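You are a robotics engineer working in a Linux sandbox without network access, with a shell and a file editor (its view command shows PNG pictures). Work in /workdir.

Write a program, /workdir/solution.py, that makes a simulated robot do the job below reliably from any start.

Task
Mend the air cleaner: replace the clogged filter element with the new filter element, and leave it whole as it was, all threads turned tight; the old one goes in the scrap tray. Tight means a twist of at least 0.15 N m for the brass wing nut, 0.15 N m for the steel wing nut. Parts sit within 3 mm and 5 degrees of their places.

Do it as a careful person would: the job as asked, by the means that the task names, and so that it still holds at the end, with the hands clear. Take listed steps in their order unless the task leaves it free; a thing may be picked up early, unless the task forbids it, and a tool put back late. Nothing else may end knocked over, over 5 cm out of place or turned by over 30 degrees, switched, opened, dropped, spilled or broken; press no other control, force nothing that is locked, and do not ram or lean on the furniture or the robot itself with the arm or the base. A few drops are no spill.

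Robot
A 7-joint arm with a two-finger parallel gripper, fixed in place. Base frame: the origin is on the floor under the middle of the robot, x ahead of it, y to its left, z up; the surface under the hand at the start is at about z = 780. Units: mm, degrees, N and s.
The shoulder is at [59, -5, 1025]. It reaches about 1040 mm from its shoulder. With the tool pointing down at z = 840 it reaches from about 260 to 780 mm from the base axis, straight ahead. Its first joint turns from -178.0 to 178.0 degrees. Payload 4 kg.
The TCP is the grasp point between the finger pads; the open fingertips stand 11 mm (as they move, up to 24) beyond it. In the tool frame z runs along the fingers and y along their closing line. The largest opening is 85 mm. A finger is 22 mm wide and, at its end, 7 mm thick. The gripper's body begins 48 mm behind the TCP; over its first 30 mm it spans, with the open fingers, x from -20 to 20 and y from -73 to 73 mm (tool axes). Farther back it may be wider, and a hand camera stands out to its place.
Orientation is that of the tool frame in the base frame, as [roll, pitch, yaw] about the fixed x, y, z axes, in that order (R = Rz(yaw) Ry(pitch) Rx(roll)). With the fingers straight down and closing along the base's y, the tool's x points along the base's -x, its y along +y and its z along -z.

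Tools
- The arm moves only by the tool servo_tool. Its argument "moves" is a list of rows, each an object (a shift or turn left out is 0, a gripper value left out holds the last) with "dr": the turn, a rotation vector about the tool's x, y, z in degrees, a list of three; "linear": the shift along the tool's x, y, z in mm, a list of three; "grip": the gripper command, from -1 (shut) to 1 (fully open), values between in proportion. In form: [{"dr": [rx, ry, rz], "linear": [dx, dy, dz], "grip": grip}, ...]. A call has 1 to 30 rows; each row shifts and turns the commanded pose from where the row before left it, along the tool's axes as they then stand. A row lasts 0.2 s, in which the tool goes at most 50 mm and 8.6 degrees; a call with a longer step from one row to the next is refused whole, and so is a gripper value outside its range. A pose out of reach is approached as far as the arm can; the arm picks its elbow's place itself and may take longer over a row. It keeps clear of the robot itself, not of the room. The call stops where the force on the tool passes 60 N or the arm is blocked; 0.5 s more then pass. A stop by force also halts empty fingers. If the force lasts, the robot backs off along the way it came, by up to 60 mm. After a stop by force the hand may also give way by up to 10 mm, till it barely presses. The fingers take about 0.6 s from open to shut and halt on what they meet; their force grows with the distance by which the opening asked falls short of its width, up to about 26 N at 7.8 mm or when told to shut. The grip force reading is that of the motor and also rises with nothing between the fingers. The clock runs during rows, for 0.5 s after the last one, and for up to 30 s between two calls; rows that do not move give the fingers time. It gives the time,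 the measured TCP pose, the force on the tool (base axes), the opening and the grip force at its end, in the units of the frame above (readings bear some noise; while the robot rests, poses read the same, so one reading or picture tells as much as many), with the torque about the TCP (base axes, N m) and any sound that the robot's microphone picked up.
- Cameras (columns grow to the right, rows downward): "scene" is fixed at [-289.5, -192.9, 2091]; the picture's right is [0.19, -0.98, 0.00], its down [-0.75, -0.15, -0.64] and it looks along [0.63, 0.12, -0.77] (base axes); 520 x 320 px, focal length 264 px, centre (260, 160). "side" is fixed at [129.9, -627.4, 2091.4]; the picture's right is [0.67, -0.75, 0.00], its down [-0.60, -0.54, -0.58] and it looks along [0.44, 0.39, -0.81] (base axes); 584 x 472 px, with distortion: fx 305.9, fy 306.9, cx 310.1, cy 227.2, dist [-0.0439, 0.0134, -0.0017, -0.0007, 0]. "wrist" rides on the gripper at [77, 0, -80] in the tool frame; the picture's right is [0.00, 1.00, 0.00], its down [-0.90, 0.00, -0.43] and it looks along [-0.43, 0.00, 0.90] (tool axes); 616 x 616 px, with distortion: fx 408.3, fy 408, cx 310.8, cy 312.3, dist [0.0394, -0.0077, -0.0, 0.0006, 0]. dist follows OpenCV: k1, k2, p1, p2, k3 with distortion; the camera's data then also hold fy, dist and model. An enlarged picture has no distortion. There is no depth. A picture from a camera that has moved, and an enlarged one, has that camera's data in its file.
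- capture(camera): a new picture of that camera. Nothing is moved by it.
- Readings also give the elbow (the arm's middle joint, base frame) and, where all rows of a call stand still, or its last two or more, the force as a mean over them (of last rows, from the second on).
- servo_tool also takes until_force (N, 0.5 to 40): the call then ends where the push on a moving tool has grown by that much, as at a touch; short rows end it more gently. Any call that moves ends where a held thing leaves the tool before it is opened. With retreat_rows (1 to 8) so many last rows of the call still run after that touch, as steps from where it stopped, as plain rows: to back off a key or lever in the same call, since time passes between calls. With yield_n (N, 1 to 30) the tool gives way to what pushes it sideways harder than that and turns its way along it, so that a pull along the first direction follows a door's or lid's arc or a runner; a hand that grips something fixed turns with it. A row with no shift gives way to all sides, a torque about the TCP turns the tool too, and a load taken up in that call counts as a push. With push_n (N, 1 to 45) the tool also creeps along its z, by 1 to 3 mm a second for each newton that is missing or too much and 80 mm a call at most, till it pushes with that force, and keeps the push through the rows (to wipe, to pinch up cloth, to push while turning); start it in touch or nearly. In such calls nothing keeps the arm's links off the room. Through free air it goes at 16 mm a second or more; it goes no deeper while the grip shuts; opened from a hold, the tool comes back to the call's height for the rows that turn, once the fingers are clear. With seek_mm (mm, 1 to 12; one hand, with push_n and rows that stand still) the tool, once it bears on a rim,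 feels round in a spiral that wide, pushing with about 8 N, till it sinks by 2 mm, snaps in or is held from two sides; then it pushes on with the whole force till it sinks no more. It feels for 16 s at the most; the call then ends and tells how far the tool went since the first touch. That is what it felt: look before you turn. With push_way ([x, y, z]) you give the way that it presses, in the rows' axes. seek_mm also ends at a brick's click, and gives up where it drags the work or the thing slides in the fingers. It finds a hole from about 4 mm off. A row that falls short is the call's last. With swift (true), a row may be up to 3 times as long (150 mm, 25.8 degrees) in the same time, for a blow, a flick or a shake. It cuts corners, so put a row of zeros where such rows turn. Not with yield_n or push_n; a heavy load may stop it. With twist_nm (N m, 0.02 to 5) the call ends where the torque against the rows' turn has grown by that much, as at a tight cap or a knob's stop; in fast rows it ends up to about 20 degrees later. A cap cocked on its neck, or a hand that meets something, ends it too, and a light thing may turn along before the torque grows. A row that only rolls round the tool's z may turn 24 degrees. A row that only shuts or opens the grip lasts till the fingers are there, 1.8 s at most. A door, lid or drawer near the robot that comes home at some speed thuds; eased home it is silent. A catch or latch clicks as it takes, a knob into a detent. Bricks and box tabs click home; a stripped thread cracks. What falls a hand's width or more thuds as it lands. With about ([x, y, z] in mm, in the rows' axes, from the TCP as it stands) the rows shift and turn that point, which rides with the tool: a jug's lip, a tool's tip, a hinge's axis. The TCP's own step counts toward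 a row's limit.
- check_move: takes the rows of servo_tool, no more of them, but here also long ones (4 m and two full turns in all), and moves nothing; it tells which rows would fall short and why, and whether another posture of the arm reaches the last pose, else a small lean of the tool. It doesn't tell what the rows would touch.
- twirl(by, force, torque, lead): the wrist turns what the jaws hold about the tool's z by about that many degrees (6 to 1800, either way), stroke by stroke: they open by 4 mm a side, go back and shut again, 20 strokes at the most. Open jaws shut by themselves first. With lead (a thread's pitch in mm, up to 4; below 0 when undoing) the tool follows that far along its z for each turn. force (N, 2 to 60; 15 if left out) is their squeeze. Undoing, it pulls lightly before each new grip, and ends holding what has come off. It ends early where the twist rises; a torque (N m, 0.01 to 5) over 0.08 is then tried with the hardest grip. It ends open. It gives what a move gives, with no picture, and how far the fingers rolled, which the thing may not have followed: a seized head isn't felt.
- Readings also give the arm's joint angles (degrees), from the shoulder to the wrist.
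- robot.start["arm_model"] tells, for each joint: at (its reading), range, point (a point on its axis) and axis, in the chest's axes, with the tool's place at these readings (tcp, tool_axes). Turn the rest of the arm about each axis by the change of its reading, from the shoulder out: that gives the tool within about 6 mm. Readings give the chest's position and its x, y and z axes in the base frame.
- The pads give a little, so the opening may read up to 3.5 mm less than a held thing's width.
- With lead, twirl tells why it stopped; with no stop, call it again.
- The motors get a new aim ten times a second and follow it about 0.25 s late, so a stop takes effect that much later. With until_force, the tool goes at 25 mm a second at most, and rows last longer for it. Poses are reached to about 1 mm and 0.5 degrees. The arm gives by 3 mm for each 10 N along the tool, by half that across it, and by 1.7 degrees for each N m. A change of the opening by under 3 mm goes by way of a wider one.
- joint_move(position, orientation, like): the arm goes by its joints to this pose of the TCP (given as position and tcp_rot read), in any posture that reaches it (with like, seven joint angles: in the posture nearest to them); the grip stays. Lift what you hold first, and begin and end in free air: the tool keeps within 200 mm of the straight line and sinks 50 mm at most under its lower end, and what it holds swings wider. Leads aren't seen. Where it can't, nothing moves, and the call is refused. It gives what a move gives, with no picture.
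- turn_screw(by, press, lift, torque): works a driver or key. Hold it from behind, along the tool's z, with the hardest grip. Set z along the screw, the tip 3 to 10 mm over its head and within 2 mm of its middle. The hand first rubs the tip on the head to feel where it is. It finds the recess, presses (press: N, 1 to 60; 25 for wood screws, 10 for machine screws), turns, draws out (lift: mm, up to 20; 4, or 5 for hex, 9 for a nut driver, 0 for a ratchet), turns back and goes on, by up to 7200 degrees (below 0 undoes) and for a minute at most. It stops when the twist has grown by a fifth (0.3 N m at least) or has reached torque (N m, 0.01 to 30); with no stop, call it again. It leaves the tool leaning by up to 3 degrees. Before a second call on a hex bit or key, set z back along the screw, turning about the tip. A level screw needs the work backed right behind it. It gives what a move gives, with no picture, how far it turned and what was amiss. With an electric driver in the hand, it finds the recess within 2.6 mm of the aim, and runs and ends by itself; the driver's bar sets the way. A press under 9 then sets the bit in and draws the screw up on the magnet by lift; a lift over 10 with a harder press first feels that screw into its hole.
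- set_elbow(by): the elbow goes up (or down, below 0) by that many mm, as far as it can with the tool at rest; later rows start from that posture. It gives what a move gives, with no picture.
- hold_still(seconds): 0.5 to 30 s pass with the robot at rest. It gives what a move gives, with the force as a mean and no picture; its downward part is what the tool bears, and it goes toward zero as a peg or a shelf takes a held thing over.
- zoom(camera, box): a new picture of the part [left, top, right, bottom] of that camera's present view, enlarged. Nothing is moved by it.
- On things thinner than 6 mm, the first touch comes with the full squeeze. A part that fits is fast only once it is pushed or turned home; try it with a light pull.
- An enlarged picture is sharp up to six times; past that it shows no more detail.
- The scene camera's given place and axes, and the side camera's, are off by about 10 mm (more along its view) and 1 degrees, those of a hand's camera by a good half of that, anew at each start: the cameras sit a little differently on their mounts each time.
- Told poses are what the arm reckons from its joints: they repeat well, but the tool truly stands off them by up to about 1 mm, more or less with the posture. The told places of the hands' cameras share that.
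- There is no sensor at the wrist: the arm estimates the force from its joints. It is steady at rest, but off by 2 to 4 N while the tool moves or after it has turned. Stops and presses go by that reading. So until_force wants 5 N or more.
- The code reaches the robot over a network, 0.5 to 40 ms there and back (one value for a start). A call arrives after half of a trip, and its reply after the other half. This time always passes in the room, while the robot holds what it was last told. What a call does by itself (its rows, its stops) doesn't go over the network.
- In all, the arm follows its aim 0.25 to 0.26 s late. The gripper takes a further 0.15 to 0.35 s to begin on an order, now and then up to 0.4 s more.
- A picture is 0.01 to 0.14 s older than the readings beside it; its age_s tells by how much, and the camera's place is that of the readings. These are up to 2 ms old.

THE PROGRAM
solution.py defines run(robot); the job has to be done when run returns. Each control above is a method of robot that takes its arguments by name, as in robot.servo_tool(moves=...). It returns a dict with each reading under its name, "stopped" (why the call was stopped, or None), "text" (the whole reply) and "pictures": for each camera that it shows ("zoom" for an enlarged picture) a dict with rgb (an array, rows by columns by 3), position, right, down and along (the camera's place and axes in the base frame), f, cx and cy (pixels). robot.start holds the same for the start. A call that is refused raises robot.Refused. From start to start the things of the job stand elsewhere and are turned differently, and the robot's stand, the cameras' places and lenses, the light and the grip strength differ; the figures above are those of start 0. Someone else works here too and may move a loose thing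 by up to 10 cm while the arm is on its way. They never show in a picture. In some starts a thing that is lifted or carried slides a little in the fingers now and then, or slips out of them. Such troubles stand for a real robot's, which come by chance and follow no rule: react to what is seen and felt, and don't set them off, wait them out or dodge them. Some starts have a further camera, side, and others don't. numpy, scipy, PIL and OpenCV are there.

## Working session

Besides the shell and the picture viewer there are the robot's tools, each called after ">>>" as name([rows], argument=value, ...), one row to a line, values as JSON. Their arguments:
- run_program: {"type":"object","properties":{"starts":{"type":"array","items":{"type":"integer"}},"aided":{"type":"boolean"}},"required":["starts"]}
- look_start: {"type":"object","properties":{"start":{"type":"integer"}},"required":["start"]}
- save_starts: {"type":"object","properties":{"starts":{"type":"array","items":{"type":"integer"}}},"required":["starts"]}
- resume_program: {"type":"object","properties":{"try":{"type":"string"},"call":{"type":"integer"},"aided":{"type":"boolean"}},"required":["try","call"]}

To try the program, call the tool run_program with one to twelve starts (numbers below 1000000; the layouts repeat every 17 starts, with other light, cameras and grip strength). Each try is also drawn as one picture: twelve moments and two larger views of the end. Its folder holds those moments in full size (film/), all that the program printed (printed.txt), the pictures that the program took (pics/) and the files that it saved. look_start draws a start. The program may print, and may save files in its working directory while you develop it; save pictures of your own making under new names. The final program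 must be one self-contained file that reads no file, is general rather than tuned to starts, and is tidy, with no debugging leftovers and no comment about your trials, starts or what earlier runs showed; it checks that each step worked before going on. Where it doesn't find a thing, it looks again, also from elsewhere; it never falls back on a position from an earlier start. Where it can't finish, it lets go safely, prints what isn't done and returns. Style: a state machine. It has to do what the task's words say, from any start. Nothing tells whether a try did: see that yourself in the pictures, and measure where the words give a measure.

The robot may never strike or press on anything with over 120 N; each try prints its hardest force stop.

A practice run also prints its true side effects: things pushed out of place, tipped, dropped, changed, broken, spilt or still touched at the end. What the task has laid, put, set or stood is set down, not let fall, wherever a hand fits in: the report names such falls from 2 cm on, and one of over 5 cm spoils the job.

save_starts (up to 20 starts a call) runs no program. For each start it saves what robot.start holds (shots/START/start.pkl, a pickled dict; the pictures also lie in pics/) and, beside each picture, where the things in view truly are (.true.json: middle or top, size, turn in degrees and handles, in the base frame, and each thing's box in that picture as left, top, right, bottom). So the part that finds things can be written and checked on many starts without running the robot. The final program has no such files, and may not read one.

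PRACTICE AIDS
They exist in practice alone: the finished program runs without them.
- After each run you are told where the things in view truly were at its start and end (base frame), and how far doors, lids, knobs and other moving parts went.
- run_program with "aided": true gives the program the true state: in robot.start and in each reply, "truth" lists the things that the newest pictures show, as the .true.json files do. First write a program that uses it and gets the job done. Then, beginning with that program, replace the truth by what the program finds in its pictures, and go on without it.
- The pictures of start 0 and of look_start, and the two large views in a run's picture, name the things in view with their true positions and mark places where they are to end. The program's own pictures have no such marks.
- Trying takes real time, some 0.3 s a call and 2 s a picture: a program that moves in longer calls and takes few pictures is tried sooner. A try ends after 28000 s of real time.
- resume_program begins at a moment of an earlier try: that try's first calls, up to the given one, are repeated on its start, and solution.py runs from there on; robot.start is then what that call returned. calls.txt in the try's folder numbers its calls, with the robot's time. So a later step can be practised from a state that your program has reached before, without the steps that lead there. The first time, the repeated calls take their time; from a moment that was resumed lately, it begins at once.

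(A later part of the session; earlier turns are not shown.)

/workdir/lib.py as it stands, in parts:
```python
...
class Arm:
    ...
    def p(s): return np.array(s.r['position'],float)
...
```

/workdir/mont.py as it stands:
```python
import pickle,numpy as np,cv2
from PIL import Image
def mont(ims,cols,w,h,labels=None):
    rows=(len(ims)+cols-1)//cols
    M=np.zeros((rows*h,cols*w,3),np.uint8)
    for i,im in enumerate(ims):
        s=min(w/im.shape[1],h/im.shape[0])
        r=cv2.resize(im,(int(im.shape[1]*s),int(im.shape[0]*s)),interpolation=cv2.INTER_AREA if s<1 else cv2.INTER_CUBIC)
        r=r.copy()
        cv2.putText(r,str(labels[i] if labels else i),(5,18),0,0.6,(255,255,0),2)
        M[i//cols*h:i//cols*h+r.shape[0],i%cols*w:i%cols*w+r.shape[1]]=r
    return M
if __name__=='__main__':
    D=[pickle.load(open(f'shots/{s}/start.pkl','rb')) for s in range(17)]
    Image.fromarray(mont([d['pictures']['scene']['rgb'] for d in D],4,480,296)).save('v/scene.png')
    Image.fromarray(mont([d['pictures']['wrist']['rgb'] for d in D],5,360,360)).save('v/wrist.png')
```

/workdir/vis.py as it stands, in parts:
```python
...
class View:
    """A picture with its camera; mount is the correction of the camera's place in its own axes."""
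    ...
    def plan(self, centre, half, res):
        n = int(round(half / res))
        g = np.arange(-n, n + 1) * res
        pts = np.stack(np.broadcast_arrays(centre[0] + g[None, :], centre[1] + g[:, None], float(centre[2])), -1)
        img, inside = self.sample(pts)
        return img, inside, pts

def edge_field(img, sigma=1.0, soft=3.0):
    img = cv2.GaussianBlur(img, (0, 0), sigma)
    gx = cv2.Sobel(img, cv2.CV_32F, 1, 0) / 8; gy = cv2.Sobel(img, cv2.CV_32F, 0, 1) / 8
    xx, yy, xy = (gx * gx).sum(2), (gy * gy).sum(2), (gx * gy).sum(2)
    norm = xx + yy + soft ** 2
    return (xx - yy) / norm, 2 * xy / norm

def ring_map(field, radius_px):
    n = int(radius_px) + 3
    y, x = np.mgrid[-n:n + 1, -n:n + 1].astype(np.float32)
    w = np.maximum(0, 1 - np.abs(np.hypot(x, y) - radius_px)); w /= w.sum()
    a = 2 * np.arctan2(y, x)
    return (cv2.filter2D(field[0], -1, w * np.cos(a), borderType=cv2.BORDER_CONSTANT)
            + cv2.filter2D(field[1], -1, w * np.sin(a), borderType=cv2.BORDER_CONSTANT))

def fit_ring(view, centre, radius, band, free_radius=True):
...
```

```bash
cd /workdir; cat runs/012_start0/solution.py | sed -n '72,200p'; cut -c1-260 runs/012_start0/printed.txt | tail -40
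```

```text
    def roll(s,deg,**k):
        n=int(np.ceil(abs(deg)/22.6))
        rows=[{'dr':[0,0,-deg/n]}]*n
        s.cR=s.cR@Rot.from_euler('z',-deg,degrees=True).as_matrix()
        return s.call('servo_tool',moves=rows,**k)
C=np.array([353.7,-353.5,0]); U=np.array([1,1,0])/2**.5; V=np.array([1,-1,0])/2**.5
def B(u,v,z): return C+u*U+v*V+[0,0,z]
def st(a,tag):
    M=[]
    for i in range(5):
        r=a.robot.hold_still(seconds=0.5); M.append(r['moment'][2])
    a.r=r
    s=a.robot.zoom(camera='wrist',box=[200,300,420,520])
    t=[t for t in s['truth'] if 'brass' in t['name']]
    h=[t['yaw'] for t in s['truth'] if 'housing' in t['name']]
    print('S',tag,r['position'],r['tcp_rot'][2],'Mz',M,'gap',r['finger_gap'],r['finger_force'],'nut',t and (t[0]['yaw'],t[0]['foot_top_z'][0]),h)
    return t[0]
def run(robot):
    a=Arm(robot)
    a.go(B(0,0,926.5))
    a.gap(0)
    for j in range(2):
        for i in range(12):
            a.roll(-15); t=st(a,'step')
            if a.r['finger_gap']>22: break
        else:
            a.gap(48); st(a,'open'); a.roll(180); a.gap(0); continue
        break
    a.snap('a')
    a.gap(48); st(a,'open')
servo_tool {} 1 p: [352.7, -354.8, 924.3] | r: [-179.9, -0.2, -44.8] | F: [0.4, 1.7, 1.6] | M: [-0.32, 0.22, 0.07] | gap: 47.6 | force: 0.2 | q: [-88.6, 44.8, -67.1, 93.2, 43.0, 71.6, -31.8]
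servo_tool {} 1 p: [354.3, -354.1, 926.6] | r: [-180.0, -0.2, -44.7] | F: [3.6, -0.2, 4.6] | mean force: [2.19, 0.65, 3.34] | M: [-0.07, 0.22, -0.07] | gap: 17.1 | force: 25.4 | q: [-88.3, 44.6, -67.2, 92.9, 42.9, 71.9, -31.8]
servo_tool {} 1 p: [354.1, -354.3, 926.5] | r: [-179.8, -0.2, -59.8] | F: [2.1, 0.0, 3.4] | M: [0.08, -0.21, 0.09] | gap: 17.6 | force: 26.0 | q: [-84.6, 39.1, -56.6, 93.1, 34.8, 66.9, -40.0]
S step [354.1, -354.2, 926.5] -59.8 Mz [0.08, 0.04, 0.05, 0.0, -0.03] gap 17.6 25.8 nut (-44.0, 902.0) [-135.0]
servo_tool {} 1 p: [354.0, -354.4, 926.5] | r: [-179.6, -0.2, -74.6] | F: [0.2, 0.1, 3.7] | M: [0.07, -0.03, 0.03] | gap: 17.6 | force: 25.7 | q: [-79.3, 34.6, -45.4, 93.4, 26.7, 63.1, -47.8]
S step [354.0, -354.4, 926.5] -74.6 Mz [0.02, 0.05, 0.03, 0.07, 0.12] gap 17.6 25.9 nut (-58.0, 902.0) [-135.0]
servo_tool {} 1 p: [353.8, -354.5, 926.5] | r: [-179.7, -0.1, -89.6] | F: [0.7, 3.1, 5.5] | M: [-0.25, 0.14, -0.04] | gap: 17.6 | force: 26.3 | q: [-72.7, 31.3, -33.7, 93.6, 19.1, 60.7, -56.2]
S step [353.8, -354.4, 926.5] -89.6 Mz [-0.04, -0.07, -0.06, -0.06, -0.07] gap 17.6 25.9 nut (-73.0, 902.0) [-135.0]
servo_tool {} 1 p: [353.4, -354.3, 926.5] | r: [-179.7, 0.0, -104.6] | F: [-0.6, 2.4, 4.1] | M: [-0.01, -0.1, 0.04] | gap: 17.6 | force: 25.7 | q: [-65.3, 28.9, -21.9, 93.9, 11.9, 59.2, -64.8]
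S step [353.4, -354.3, 926.4] -104.7 Mz [0.06, 0.0, 0.04, 0.01, 0.01] gap 17.6 25.6 nut (-88.0, 902.0) [-135.0]
servo_tool {} 1 p: [353.2, -354.3, 926.4] | r: [-179.8, -0.1, -119.9] | F: [-1.7, 3.7, 2.7] | M: [-0.29, -0.28, -0.06] | gap: 17.6 | force: 25.7 | q: [-57.4, 27.5, -10.2, 94.2, 5.6, 58.5, -74.4]
S step [353.3, -354.3, 926.4] -120.0 Mz [-0.07, -0.06, -0.05, -0.03, -0.04] gap 17.6 25.4 nut (-103.0, 902.0) [-135.0]
servo_tool {} 1 p: [352.7, -354.7, 926.3] | r: [-179.8, -0.1, -134.8] | F: [-1.3, 4.8, 4.8] | M: [-0.5, 0.0, -0.04] | gap: 17.9 | force: 25.9 | q: [-49.0, 26.9, 2.3, 94.5, -1.1, 58.4, -83.1]
S step [352.6, -354.7, 926.3] -134.8 Mz [-0.05, -0.06, -0.08, -0.12, -0.11] gap 17.9 25.8 nut (-111.0, 902.0) [-135.0]
servo_tool {} 1 p: [352.5, -354.6, 926.3] | r: [-179.9, 0.1, -149.3] | F: [-2.1, 5.6, 3.6] | M: [-0.66, 0.17, 0.06] | gap: 18.5 | force: 26.2 | q: [-41.7, 27.1, 13.2, 94.8, -7.0, 58.8, -92.2]
S step [352.5, -354.5, 926.3] -149.6 Mz [0.0, 0.04, 0.07, 0.11, 0.12] gap 17.9 25.4 nut (-120.0, 902.0) [-135.0]
servo_tool {} 1 p: [353.3, -354.1, 926.5] | r: [180.0, 0.1, -163.7] | F: [-4.3, 4.0, 1.3] | M: [-0.45, -0.35, 0.22] | gap: 18.5 | force: 25.7 | q: [-33.8, 28.1, 24.9, 95.0, -13.4, 59.9, -100.8]
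S step [353.4, -354.0, 926.4] -164.0 Mz [0.1, 0.23, 0.14, 0.13, 0.24] gap 18.5 26.2 nut (-131.0, 902.0) [-135.0]
servo_tool {} 1 p: [353.5, -353.9, 926.5] | r: [180.0, 0.3, -178.6] | F: [-3.8, 5.1, 4.1] | M: [-0.19, -0.44, 0.43] | gap: 19.3 | force: 25.9 | q: [-26.3, 29.7, 36.7, 95.5, -20.1, 61.3, -109.5]
S step [353.5, -353.9, 926.5] -178.7 Mz [0.53, 0.37, 0.45, 0.49, 0.45] gap 18.8 25.3 nut (-145.0, 902.0) [-135.0]
servo_tool {} 1 p: [353.4, -353.9, 926.4] | r: [180.0, 0.2, 167.1] | F: [-5.5, 6.2, 3.5] | M: [-0.5, -0.75, 0.68] | gap: 20.4 | force: 25.9 | q: [-19.3, 32.6, 48.5, 95.8, -26.9, 63.8, -117.5]
S step [353.6, -353.8, 926.4] 166.2 Mz [0.48, 0.39, 0.31, 0.28, 0.3] gap 18.8 25.5 nut (-160.0, 902.0) [-135.0]
servo_tool {} 1 p: [349.6, -353.8, 926.3] | r: [-180.0, 0.1, 151.7] | F: [-10.7, 10.5, 5.3] | M: [-0.79, -0.3, 0.14] | gap: 22.1 | force: 25.4 | q: [-13.5, 36.6, 60.2, 96.4, -34.1, 67.4, -125.7]
S step [349.6, -353.8, 926.3] 151.1 Mz [0.27, 0.32, 0.18, 0.23, 0.2] gap 22.1 26.4 nut (-165.0, 902.0) [-135.0]
servo_tool {} 1 p: [349.2, -353.8, 926.3] | r: [179.5, 0.0, 151.5] | F: [-6.5, 6.6, -4.5] | mean force: [-6.77, 6.36, -3.99] | M: [-0.58, -0.43, -0.52] | gap: 48.4 | force: 0.1 | q: [-14.0, 36.6, 60.0, 96.2, -34.3, 67.8, -125.6]
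S open [349.3, -353.8, 926.4] 151.6 Mz [-0.5, -0.49, -0.52, -0.5, -0.53] gap 48.4 0.1 nut (-165.0, 902.0) [-135.0]
```

```bash
cd /workdir; cat > t2.py <<'E'
import pickle
from vis import *
np.set_printoptions(precision=2,suppress=True,linewidth=150)
M=np.array([2.92,-0.73,-1.97,0.66,-0.12,0.2])
C=np.array([354.56,-354.63])
def prof(f,z,c,rmax,rings):
    r=pickle.load(open('runs/'+f+'.pkl','rb')); pic=list(r['pictures'].values())[0]
    v=View(pic,M)
    if isinstance(c,str):
        t=[t for t in r['truth'] if c in t['name']][0]; c=np.array(t['centre'][:2])+[1,-1]
        if z<0: z=t['foot_top_z'][1]+z+1
    res=0.2 if rmax<35 else .4
    img,ins,pts=v.plan([*c,z],rmax+8,res)
    F=edge_field(img)
    m=sum(ring_map(F,q/res) for q in rings[:2])
    n=m.shape[0]//2; w=int(5/res); mm=m[n-w:n+w,n-w:n+w]; k=np.unravel_index(mm.argmax(),mm.shape); c=pts[n-w+k[0],n-w+k[1]]
    out=[]
    for q in rings:
        o=fit_ring(v,c,q,1.0)
        out.append('%s r=%.2f sh %.2f'%(o[0][:2]-C if np.linalg.norm(o[0][:2]-C)<9 else o[0][:2],o[1],o[2]) if o else None)
    print(f,z,round(mm.max(),2),out)
    return img
ims=[
prof('007_start0/a',790,'steel',20,[8.9,3.8]),
prof('013_start0/cal00',942,C,45,[8.9,3.8]),
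prof('007_start0/b',932,C,45,[23,4]),
prof('007_start0/b',943,C,10,[3,1.8]),
prof('007_start0/d',874,'cover',45,[23,4]),
prof('007_start0/f',912,C,30,[8.9,4.7]),
prof('007_start0/f',902,C,30,[28.5,28.5]),
prof('007_start0/f',846,C,55,[48,45]),
prof('008_start0/c',790,'brass',20,[8.9,4.7]),
prof('008_start0/f',789,'plate',30,[28.5,5]),
prof('008_start0/g',890,C,30,[29,24.5]),
prof('008_start0/g',893,C,30,[23,5]),
prof('008_start0/g',943,C,10,[3,1.8]),
prof('009_start0/i',832,'sleeve',30,[29,24.5]),
prof('009_start0/j',893,C,30,[23,5]),
prof('009_start0/j',846,C,55,[48,45]),
prof('009_start0/j',943,C,10,[3,1.8]),
prof('009_start0/l',839,'clogged',30,[23,5]),
prof('009_start0/m',846,C,55,[48,45]),
prof('009_start0/n',846,C,55,[48,45]),
]
from mont import mont
from PIL import Image
Image.fromarray(mont([i.astype(np.uint8) for i in ims],5,300,300)).save('v/m.png')
E
python t2.py
```

```text
007_start0/a 790 1.6 ['[ 189.26 -344.44] r=8.93 sh 0.51', '[ 189.56 -344.74] r=3.78 sh 0.84']
013_start0/cal00 942 1.84 ['[ 0.06 -0.13] r=8.91 sh 0.80', '[ 0.35 -0.29] r=3.21 sh 0.92']
007_start0/b 932 1.15 ['[-1.31 -0.61] r=22.84 sh 0.73', '[-0.63 -1.3 ] r=4.17 sh 0.63']
007_start0/b 943 0.86 ['[ 0.08 -0.46] r=2.09 sh 0.54', '[ 0.15 -0.48] r=2.04 sh 0.95']
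007_start0/d 874 1.54 ['[ 358.24 -175.46] r=22.89 sh 0.72', '[ 358.84 -176.12] r=4.15 sh 1.00']
007_start0/f 912 1.28 ['[ 0.1  -0.47] r=9.05 sh 0.53', '[ 0.18 -0.57] r=4.29 sh 0.69']
007_start0/f 902 1.94 ['[-0.41 -0.05] r=28.43 sh 0.94', '[-0.41 -0.05] r=28.43 sh 0.94']
007_start0/f 846 1.21 ['[-0.36 -0.01] r=47.80 sh 0.60', '[-0.23 -0.14] r=44.48 sh 0.72']
008_start0/c 790 1.79 ['[ 145.28 -387.94] r=8.90 sh 0.68', '[ 145.27 -387.95] r=4.48 sh 0.82']
008_start0/f 789 1.97 ['[ 236.31 -293.86] r=28.39 sh 0.97', '[ 236.31 -293.85] r=4.73 sh 1.00']
008_start0/g 890 1.67 ['[-0.77  0.6 ] r=29.07 sh 0.96', '[0.05 0.73] r=24.58 sh 0.53']
008_start0/g 893 1.29 ['[-0.38  1.11] r=23.18 sh 0.46', '[-0.36  0.36] r=5.14 sh 0.57']
008_start0/g 943 1.19 ['[ 0.03 -0.33] r=2.02 sh 1.00', '[ 0.03 -0.33] r=2.02 sh 1.00']
009_start0/i 832 1.21 ['[ 372.81 -514.86] r=29.03 sh 0.72', '[ 373.64 -514.69] r=24.55 sh 0.51']
009_start0/j 893 1.35 ['[-0.75  1.22] r=23.20 sh 0.50', '[-0.82  1.35] r=4.80 sh 0.38']
009_start0/j 846 1.48 ['[-0.36  0.36] r=47.77 sh 0.86', '[-0.26  0.25] r=44.43 sh 0.87']
009_start0/j 943 1.18 ['[-0.73  0.63] r=2.94 sh 0.45', '[ 0.04 -0.03] r=2.02 sh 1.00']
009_start0/l 839 1.66 ['[ 211.4  -482.39] r=22.89 sh 0.62', '[ 211.42 -482.4 ] r=4.73 sh 1.00']
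009_start0/m 846 1.46 ['[-0.3   0.62] r=47.80 sh 0.79', '[-0.33  0.67] r=44.14 sh 0.72']
009_start0/n 846 1.37 ['[-0.49 -0.12] r=47.84 sh 0.82', '[-0.51 -0.18] r=44.01 sh 0.76']
```

View /workdir/v/m.png

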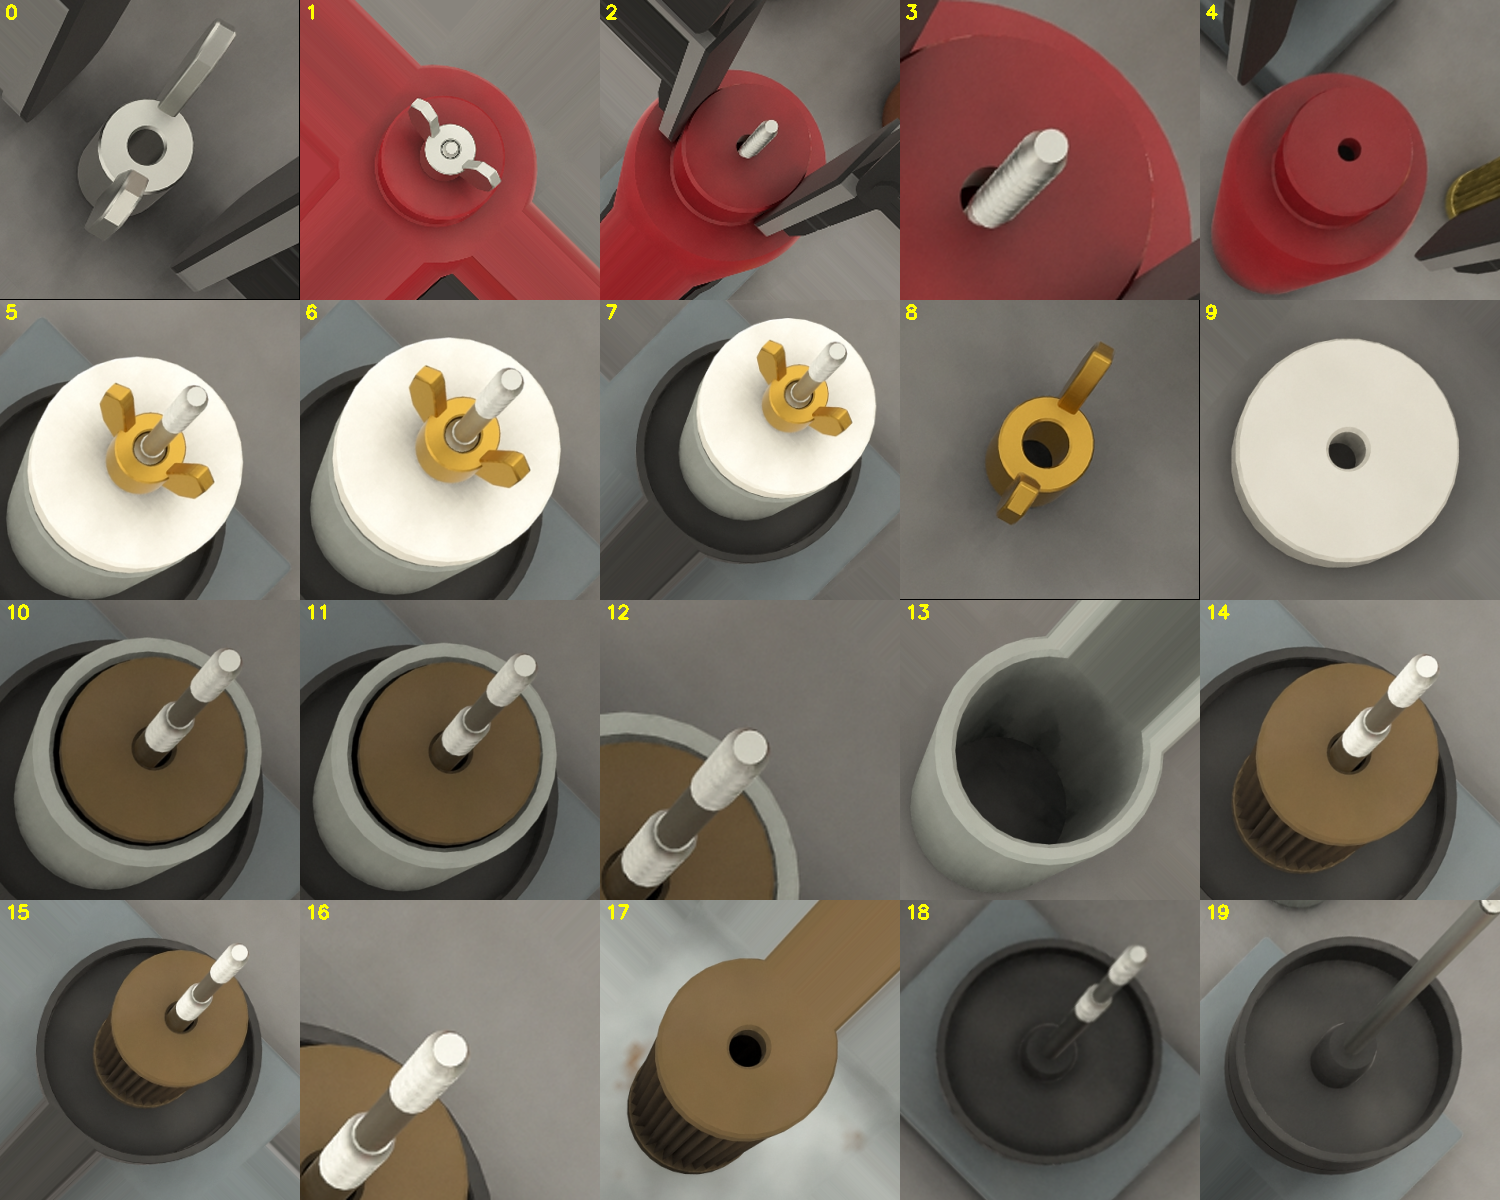

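```bash
mkdir -p /workdir/src; cd /workdir/src
cat > 1_head.py <<'E'
"""Mends the air cleaner: strips it, swaps the filter element and builds it up again.

Units are mm, degrees, N and N m. The place of a thing is the middle of its foot.
"""
from dataclasses import dataclass
from enum import Enum, auto

import cv2
import numpy as np
from scipy import ndimage
from scipy.optimize import least_squares
from scipy.spatial.transform import Rotation


# ---------------------------------------------------------------- the parts

@dataclass(frozen=True)
class Part:
    name: str
    rings: tuple        # radii of the outer and inner edge of its top face
    face: float         # height of that face over its foot
    tint: tuple         # colour of that face: log(red / green), log(blue / green)
    radius: float = 0   # overall radius
    height: float = 0   # overall height
    seat: float = 0     # height of its foot over the bench when it is fitted
    hold: float = 0     # height of the TCP over its foot when it is gripped
    pitch: float = 0    # thread pitch of a nut
    thread: float = 0   # how far a nut rises until it is off its thread

    @property
    def width(self):
        return 2 * self.rings[0]


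STEEL_NUT = Part("steel wing nut", (8.92, 3.78), 10, (0, 0), 20, 20, 152, 25.5, 1.0, 6.5)
COVER = Part("red cover", (22.9, 4.15), 94, (1.1, 0.1), 43, 94, 58, 102.5)
BRASS_NUT = Part("brass wing nut", (8.9, 4.48), 10, (0.24, -1.0), 17, 20, 122, 25.5, 1.25, 8.5)
PLATE = Part("retaining plate", (28.4, 4.73), 9, (0, 0), 29, 9, 113, 20.5)
SLEEVE = Part("foam sleeve", (29.05, 24.55), 52, (-0.05, -0.03), 29, 52, 58, 59)
OLD_ELEMENT = Part("clogged filter element", (22.9, 4.73), 55, (0.26, -0.42), 23, 55, 58, 61)
NEW_ELEMENT = Part("new filter element", (22.9, 4.73), 55, (0.04, -0.6), 23, 55, 58, 61)
DISH = Part("dish of the housing", (47.8, 44.3), 66, (0, 0), 48)
STUD = Part("stud", (3.0, 2.02), 163, (0, 0), 3)

BENCH_GUESS = 780       # the bench's height before it has been felt
CARRY_HEIGHT = 180      # what is carried stays this far over the bench
HOUSING_RADIUS = 96
TRAY_SIDE, TRAY_HEIGHT, TRAY_FLOOR = 115, 30, 4
TIP_LENGTH = 23.9       # nearly shut fingertips stand this far beyond the TCP
UP = np.array([0.0, 0.0, 1.0])


def wrap(angle, period=360):
    return (angle + period / 2) % period - period / 2


def unit(heading):
    return np.array([np.cos(np.radians(heading)), np.sin(np.radians(heading)), 0.0])


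def at_height(point, z):
    return np.array([point[0], point[1], z], float)


def apart(a, b):
    return float(np.hypot(a[0] - b[0], a[1] - b[1]))


def turned(rotation_vector):
    return Rotation.from_rotvec(rotation_vector, degrees=True).as_matrix()


def attitude(heading, lean=0.0):
    """Tool axes with the fingers down, the tool's x along heading, leaning that way by lean."""
    return turned(heading * UP) @ np.diag([1.0, -1.0, -1.0]) @ turned([0, lean, 0])


def square_to(normal):
    """Two unit vectors at right angles to normal; the base's x and y where it points up."""
    first = np.cross([0, 1, 0] if abs(normal[1]) < 0.9 else [0, 0, 1], normal)
    first = first / np.linalg.norm(first)
    return first, np.cross(normal, first)


E
cat > 2_vision.py <<'E'
# ---------------------------------------------------------------- seeing

class View:
    """A picture with its camera. mount corrects the camera's place and axes, in its own frame."""

    def __init__(self, picture, mount=np.zeros(6), white=np.ones(3)):
        self.picture = picture
        self.rgb = (picture["rgb"] / white).astype(np.float32)
        axes = np.array([picture["right"], picture["down"], picture["along"]], float).T
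        self.origin = np.array(picture["position"], float) + axes @ mount[:3]
        self.axes = axes @ turned(mount[3:])
        self.focal = np.array([picture["f"], picture.get("fy", picture["f"])], float)
        self.middle = np.array([picture["cx"], picture["cy"]], float)
        self.distortion = np.array(picture.get("dist", np.zeros(5)), float)

    def project(self, points):
        local = (np.asarray(points, float) - self.origin) @ self.axes
        depth = np.maximum(local[..., 2], 1e-3)
        x, y = local[..., 0] / depth, local[..., 1] / depth
        k1, k2, p1, p2, k3 = self.distortion
        r2 = np.minimum(x * x + y * y, 2.5)
        gain = 1 + r2 * (k1 + r2 * (k2 + r2 * k3))
        bent = [x * gain + 2 * p1 * x * y + p2 * (r2 + 2 * x * x),
                y * gain + p1 * (r2 + 2 * y * y) + 2 * p2 * x * y]
        return np.stack(bent, -1) * self.focal + self.middle

    def rays(self, pixels):
        flat = (np.array(pixels, float).reshape(-1, 1, 2) - self.middle) / self.focal
        flat = cv2.undistortPoints(flat, np.eye(3), self.distortion).reshape(-1, 2)
        return np.c_[flat, np.ones(len(flat))] @ self.axes.T

    def meet(self, rays, point, normal=UP):
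        """Where rays from the camera meet the plane through point."""
        return self.origin + rays * ((point - self.origin) @ normal / (rays @ normal))[:, None]

    def pixel_size(self, point):
        return max((point - self.origin) @ self.axes[:, 2], 1.0) / self.focal[0]

    def sample(self, points, image=None):
        """The picture's values at a grid of points, and which of those are in view."""
        image = self.rgb if image is None else image
        u, v = np.moveaxis(self.project(points).astype(np.float32), -1, 0)
        inside = (u > 0) & (u < image.shape[1] - 1) & (v > 0) & (v < image.shape[0] - 1)
        return cv2.remap(image, u, v, cv2.INTER_LINEAR, borderMode=cv2.BORDER_REPLICATE), inside


@dataclass
class Sighting:
    part: Part
    centre: np.ndarray  # middle of the top face
    normal: np.ndarray  # the way that the top face looks
    support: float      # share of the face's edges that the picture shows
    wings: float = 0.0  # heading of a nut's wings

    @property
    def foot(self):
        return self.centre - self.part.face * self.normal

    @property
    def tilt(self):
        return float(np.degrees(np.arccos(np.clip(self.normal[2], -1, 1))))


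def plane_grid(centre, half, step, normal=UP):
    first, second = square_to(normal)
    ticks = np.arange(-int(half / step), int(half / step) + 1) * step
    return centre + ticks[None, :, None] * first + ticks[:, None, None] * second


def tint_of(rgb):
    logs = np.log(np.maximum(rgb, 0) + 4)
    return logs[..., [0, 2]] - logs[..., [1]]


def edge_field(image, inside):
    """Edge directions as doubled angles, so that light-to-dark and dark-to-light count alike."""
    image = cv2.GaussianBlur(image, (0, 0), 1.0)
    gx, gy = cv2.Sobel(image, cv2.CV_32F, 1, 0) / 8, cv2.Sobel(image, cv2.CV_32F, 0, 1) / 8
    xx, yy, xy = (gx * gx).sum(2), (gy * gy).sum(2), (gx * gy).sum(2)
    weight = inside / (xx + yy + 9)
    return (xx - yy) * weight, 2 * xy * weight


def correlate(image, kernel):
    return cv2.filter2D(image, -1, kernel.astype(np.float32), borderType=cv2.BORDER_CONSTANT)


def outline_score(field, weight, direction):
    """How well edges follow an outline, given as a kernel with the direction across it."""
    weight = weight / weight.sum()
    return (correlate(field[0], weight * np.cos(2 * direction))
            + correlate(field[1], weight * np.sin(2 * direction)))


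def spot_face(view, part, centre, half, normal=UP):
    """The likeliest place of a part's top face in a plane, within half of centre, and its score."""
    outer, inner = part.rings
    step = max(0.8 * view.pixel_size(centre), inner / 24, (half + outer) / 400)
    grid = plane_grid(centre, half + outer + 4 * step, step, normal)
    image, inside = view.sample(grid)
    field = edge_field(image, inside)
    reach = int(outer / step) + 2
    y, x = np.mgrid[-reach:reach + 1, -reach:reach + 1]
    radius, direction = np.hypot(x, y), np.arctan2(y, x)
    score = sum(outline_score(field, np.maximum(0, 1 - abs(radius - ring / step)), direction)
                for ring in part.rings) / 2
    band = abs(radius - (outer + inner) / 2 / step) < max(0.3 * (outer - inner) / step, 0.8)
    miss = np.linalg.norm(tint_of(correlate(image, band / band.sum())) - part.tint, axis=-1)
    score = score / (1 + (miss / (0.2 + 0.3 * np.hypot(*part.tint))) ** 4)
    score[np.linalg.norm(grid - centre, axis=-1) > half] = -1
    best = np.unravel_index(score.argmax(), score.shape)
    return grid[best], float(score[best])


def ring_edges(view, centre, normal, radius, band, count=120):
    """Points of the sharpest edge within band of a circle."""
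    first, second = square_to(normal)
    angles = np.linspace(0, 2 * np.pi, count, endpoint=False)
    outward = np.outer(np.cos(angles), first) + np.outer(np.sin(angles), second)
    offsets = np.linspace(-band, band, 41)
    strips, inside = view.sample(centre + outward[:, None] * (radius + offsets)[None, :, None])
    blur = max(1.5, 0.6 * view.pixel_size(centre) / (band / 20))
    strips = cv2.GaussianBlur(strips, (0, 0), sigmaX=blur, sigmaY=0.5, borderType=cv2.BORDER_REPLICATE)
    slope = np.linalg.norm(np.gradient(strips, axis=1), axis=2)
    peak = slope[:, 2:-2].argmax(1) + 2
    before, top, after = (slope[np.arange(count), peak + shift] for shift in (-1, 0, 1))
    good = inside.all(1) & (top > before) & (top > after) & (top > 0.1 * np.percentile(top, 75))
    found = offsets[peak] + band / 40 * (before - after) / np.minimum(before - 2 * top + after, -1e-6)
    return (centre + outward * (radius + found)[:, None])[good]


def fit_face(view, part, centre, normal=UP, loose=False):
    """Fits the face's two circles to the picture; loose also frees its height and its tilt."""
    pixel = view.pixel_size(centre)
    narrow = min(max(0.6, 2.5 * pixel), 0.45 * (part.rings[0] - part.rings[1]))
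    wide = min(2.5 * narrow, 0.45 * (part.rings[0] - part.rings[1]))
    for band in (wide, wide, narrow) if loose else (wide, narrow):
        edges = [ring_edges(view, centre, normal, ring, band) for ring in part.rings]
        radii = np.repeat(part.rings, [len(points) for points in edges])
        if len(radii) < 30:
            return Sighting(part, centre, normal, 0.0)
        rays = np.concatenate(edges) - view.origin
        frame = np.array([*square_to(normal), normal])

        def pose(change):
            change = np.r_[change, np.zeros(5 - len(change))]
            return centre + change[:3] @ frame, turned(change[3:] @ frame[:2]) @ normal

        def misfit(change):
            middle, facing = pose(change)
            return np.linalg.norm(view.meet(rays, middle, facing) - middle, axis=1) - radii

        fit = least_squares(misfit, np.zeros(5 if loose else 2), loss="cauchy", f_scale=band / 6)
        centre, normal = pose(fit.x)
    return Sighting(part, centre, normal, float((abs(fit.fun) < narrow / 2).sum() / 240))


def wing_heading(view, centre):
    """Heading of the wings of an upright nut, from where the colour round its hub stands out."""
    headings = np.arange(0, 360, 2.0)
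    outward = np.array([unit(heading) for heading in headings])
    blade = np.array([(11, 0), (11.5, 2), (12.5, 2), (13, 4), (14, 3.5), (14.5, 6), (15.5, 6)])
    colours, _ = view.sample(centre + outward[:, None] * blade[None, :, :1] + UP * blade[None, :, 1:])
    logs = np.log(colours + 8)
    around = ndimage.median_filter(logs, size=(41, 1, 1), mode="wrap")
    contrast = np.minimum(np.linalg.norm(logs - around, axis=2), 0.35).mean(1)
    contrast = ndimage.gaussian_filter1d(contrast, 3.5, mode="wrap")
    return float(headings[(contrast[:90] + contrast[90:]).argmax()])


def find_part(view, part, foot, half, rises=(0,)):
    """An upright part within half of foot, or None. rises are the heights to try for it."""
    tries = [spot_face(view, part, foot + (part.face + rise) * UP, half) for rise in rises]
    centre, score = max(tries, key=lambda found: found[1])
    if score < 0.3:
        return None
    seen = fit_face(view, part, centre)
    if seen.support < 0.4:
        return None
    if part.pitch:
        seen.wings = wing_heading(view, seen.centre)
    return seen


def find_red(view, z):
    """Places at height z of red patches about as large as the cover, the best match first."""
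    tint = tint_of(cv2.GaussianBlur(view.rgb, (0, 0), 0.8))
    red = (tint[..., 0] > 0.6) & (tint[..., 1] > -0.16)
    count, _, stats, middles = cv2.connectedComponentsWithStats(red.astype(np.uint8))
    found = []
    for label in range(1, count):
        ray = view.rays(middles[label])
        if ray[0, 2] < -0.2:
            place = view.meet(ray, z * UP)[0]
            size = stats[label, cv2.CC_STAT_AREA] * view.pixel_size(place) ** 2 / (2 * COVER.radius) ** 2
            if 0.08 < size < 2.5:
                found.append((abs(np.log(size)), place))
    return [place for _, place in sorted(found, key=lambda item: item[0])]


def find_tray(view, near, half):
    """The middle of the tray's square rim within half of near (a point on the bench), or None."""
    step = 1.5
    grid = plane_grid(near + TRAY_HEIGHT * UP, half + 0.75 * TRAY_SIDE, step)
    field = edge_field(*view.sample(grid))
    reach = int(0.72 * TRAY_SIDE / step)
    y, x = np.mgrid[-reach:reach + 1, -reach:reach + 1] * step
    best_score, best_place = 0.5, None
    for angle in np.radians(np.arange(0, 90, 2.0)):
        a, b = x * np.cos(angle) + y * np.sin(angle), y * np.cos(angle) - x * np.sin(angle)
        sides = [outline_score(field, np.maximum(0, 1 - abs(across - sign * (TRAY_SIDE / 2 - 1)) / 2.5)
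                               * (abs(along) < 0.4 * TRAY_SIDE), direction)
                 for across, along, direction in ((a, b, angle), (b, a, angle + np.pi / 2)) for sign in (1, -1)]
        score = (np.mean(sides, 0) + np.min(sides, 0)) / 2
        score[np.linalg.norm(grid[..., :2] - near[:2], axis=-1) > half] = -1
        if score.max() > best_score:
            best_score, best_place = score.max(), grid[np.unravel_index(score.argmax(), score.shape)]
    return None if best_place is None else at_height(best_place, near[2])


def bare_bench(view):
    """The bench's colour, and a mask of the pixels that show it: wide, even and of one colour."""
    smooth = cv2.GaussianBlur(view.rgb, (0, 0), 2.0)
    logs = np.log(smooth + 8)
    slope = np.hypot(cv2.Sobel(logs, cv2.CV_32F, 1, 0), cv2.Sobel(logs, cv2.CV_32F, 0, 1)).max(2) / 8
    even = (slope < 0.014) & (np.linalg.norm(tint_of(smooth), axis=-1) < 0.35)
    even = ndimage.binary_opening(even, iterations=2, border_value=1)
    labels, _ = ndimage.label(even)
    sizes = np.bincount(labels[even], minlength=1)
    widest = labels == sizes.argmax()
    colour = np.median(smooth[widest], axis=0)
    alike = np.linalg.norm(tint_of(smooth) - tint_of(colour), axis=-1) < 0.1
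    return colour, widest & alike


def fit_mount(observations, centre, keep_depth):
    """The camera's mount and the steel nut's place, from the edges of its hub in many pictures.

    Views with an upright tool cannot tell the camera's place along the tool from the nut's
    height, so either that place (keep_depth) or the height is held at its given value.
    """
    bare = [(dict(picture, rgb=np.zeros((1, 1, 3))), pixels) for picture, pixels in observations]
    tool_axis = -View(bare[0][0]).axes[2]

    def misfit(values):
        mount, middle = values[:6], values[6:]
        parts = []
        for picture, pixels in bare:
            view = View(picture, mount)
            points = view.meet(view.rays(pixels), middle)
            parts.append(np.linalg.norm(points - middle, axis=1) - STEEL_NUT.rings[0])
        held = mount[:3] @ tool_axis if keep_depth else middle[2] - centre[2]
        return np.concatenate(parts + [mount[:3] / 60, mount[3:] / 6, [held] * 40])

    values = least_squares(misfit, np.r_[np.zeros(6), centre], loss="soft_l1", f_scale=0.5).x
    fit = least_squares(misfit, values, loss="cauchy", f_scale=0.2)
    return fit.x[:6], fit.x[6:], float(np.median(abs(fit.fun)))


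E
cd ..; cat src/1_head.py src/2_vision.py > vv.py
cat > t3.py <<'E'
import pickle,glob,time
from vv import *
from mont import mont
from PIL import Image
np.set_printoptions(precision=2,suppress=True,linewidth=170)
for s in range(17):
    d=pickle.load(open(f'shots/{s}/start.pkl','rb'))
    import json
    T=None
    for f in glob.glob(f'shots/{s}/pics/*.true.json'):
        for t in json.load(open(f))['things']:
            if t['name'] in('red cover','air cleaner housing'): T=np.array(t['centre'][:2])
    print(s,T,{c:[(p[:2]-T).round().tolist() for p in find_red(View(pic),895) if 250<np.hypot(*p[:2])<900] for c,pic in d['pictures'].items()})
ims=[]
for f in sorted(glob.glob('runs/01[34]*/survey.pkl')):
    r=pickle.load(open(f,'rb')); pic=r['pictures']['wrist']; v=View(pic)
    col,mask=bare_bench(v)
    v=View(pic,white=col/col.mean())
    T={t['name']:np.array(t.get('centre',t.get('top'))) for t in r['truth']}
    C=at_height(T['red cover'],780)
    t0=time.time(); tr=find_tray(v,C,300); t1=time.time()
    ne=find_part(v,NEW_ELEMENT,C,400,rises=(-10,0,10)); t2=time.time()
    nut=find_part(v,STEEL_NUT,C+152*UP,40,rises=(-10,0,10))
    print(f,col,None if tr is None else tr-T['air scrap'],round(t1-t0,2),ne and (ne.foot-T['new filter element'],ne.support),round(t2-t1,2),nut and (nut.foot-C,nut.support,nut.wings))
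    im=pic['rgb'].copy(); im[~mask]//=2; im[~mask,2]+=100; ims.append(im)
Image.fromarray(mont(ims,4,380,380)).save('v/m.png')
E
python t3.py
```

```text
0 [ 354. -353.] {'scene': [[8.0, 30.0]], 'wrist': [[2.0, 9.0]], 'side': [[-18.0, -5.0]]}
1 [ 460. -318.] {'scene': [[-18.0, 2.0]], 'wrist': [[2.0, 11.0]], 'side': [[-10.0, -5.0]]}
2 [ 566. -283.] {'scene': [[-56.0, 4.0]], 'wrist': [[-16.0, 4.0]], 'side': [[-31.0, -10.0]]}
3 [ 495. -353.] {'scene': [[1.0, 2.0]], 'wrist': [[-23.0, -1.0]], 'side': [[-25.0, 13.0]]}
4 [ 460. -389.] {'scene': [[1.0, 12.0]], 'wrist': [[-8.0, 39.0]], 'side': [[16.0, -20.0]]}
5 [ 495. -424.] {'scene': [[-48.0, 30.0]], 'wrist': [[-13.0, 7.0]], 'side': [[-14.0, -10.0]]}
6 [ 424. -353.] {'scene': [[-73.0, 19.0], [-49.0, 1169.0]], 'wrist': [[-7.0, -1.0]], 'side': [[43.0, 95.0]]}
7 [ 495. -353.] {'scene': [[3.0, -9.0]], 'wrist': [[-12.0, 12.0]], 'side': [[-13.0, -10.0]]}
8 [ 530. -460.] {'scene': [[-23.0, -2.0]], 'wrist': [[7.0, 2.0]], 'side': [[-2.0, -7.0]]}
9 [ 495. -283.] {'scene': [[-9.0, 42.0]], 'wrist': [[-23.0, 7.0]], 'side': [[37.0, -14.0]]}
10 [ 530. -389.] {'scene': [[11.0, -6.0]], 'wrist': [[-15.0, 11.0]], 'side': [[-21.0, 6.0]]}
11 [ 530. -247.] {'scene': [[-8.0, 9.0]], 'wrist': [[-23.0, 2.0]], 'side': [[-33.0, -87.0]]}
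12 [ 566. -283.] {'scene': [[30.0, 38.0]], 'wrist': [[-18.0, 4.0]], 'side': [[20.0, -35.0]]}
13 [ 601. -318.] {'scene': [[-7.0, 11.0]], 'wrist': [[-43.0, -0.0]], 'side': [[-8.0, 5.0]]}
14 [ 460. -389.] {'scene': [[-20.0, 2.0]], 'wrist': [[-21.0, 7.0]], 'side': [[27.0, -22.0]]}
15 [ 566. -353.] {'scene': [[-88.0, -10.0], [50.0, 862.0]], 'wrist': [[-13.0, 25.0]], 'side': []}
16 [ 460. -460.] {'scene': [[-17.0, 2.0]], 'wrist': [[-16.0, 44.0]], 'side': [[-21.0, 7.0]]}
runs/013_start0/survey.pkl [124.95 121.31 114.23] [ 4. -4. -4.] 2.85 (array([ -3.93,  -7.9 , -17.  ]), 0.9625) 0.83 (array([  2.31,  -7.23, 152.  ]), 0.7666666666666667, 46.0)
runs/013_start13/survey.pkl [133.47 137.64 136.87] [ 3.  11.5 -4. ] 2.9 (array([ -1.84,  -0.44, -37.  ]), 1.0) 0.79 (array([ -0.07,   0.22, 142.  ]), 0.8875, 44.0)
runs/013_start14/survey.pkl [121.8  123.76 117.28] [ 7.   8.5 -4. ] 2.81 (array([  5.09,   2.78, -17.  ]), 1.0) 0.77 (array([ 10.27,  -2.18, 142.  ]), 0.875, 44.0)
runs/013_start15/survey.pkl [127.03 134.7  132.51] [ 2.5  5.  -4. ] 2.71 (array([  0.05,  -5.02, -17.  ]), 1.0) 0.78 (array([  7.29,  -6.87, 142.  ]), 0.7791666666666667, 46.0)
runs/013_start8/survey.pkl [117.81 119.27 115.92] [ 4.5 -8.  -4. ] 2.72 (array([ 13.27,  -3.31, -37.  ]), 0.8041666666666667) 0.75 (array([ 10.08,  -7.53, 152.  ]), 0.8041666666666667, 46.0)
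runs/013_start9/survey.pkl [97.58 99.5  93.73] [ 3. 13. -4.] 2.74 (array([  2.36,   5.66, -37.  ]), 1.0) 0.77 (array([  5.64,   3.86, 142.  ]), 0.7583333333333333, 8.0)
runs/014_start15/survey.pkl [121.78 128.64 125.91] [-2.  2. -4.] 2.72 (array([ -3.61,  -3.38, -27.  ]), 1.0) 0.77 (array([ -4.86,  -2.05, 152.  ]), 0.9375, 44.0)
runs/014_start8/survey.pkl [113.05 113.91 110.62] [-4.5  8.5 -4. ] 2.72 (array([-11.42,   6.99, -17.  ]), 1.0) 0.77 (array([ -7.82,   7.24, 152.  ]), 0.9375, 46.0)
```

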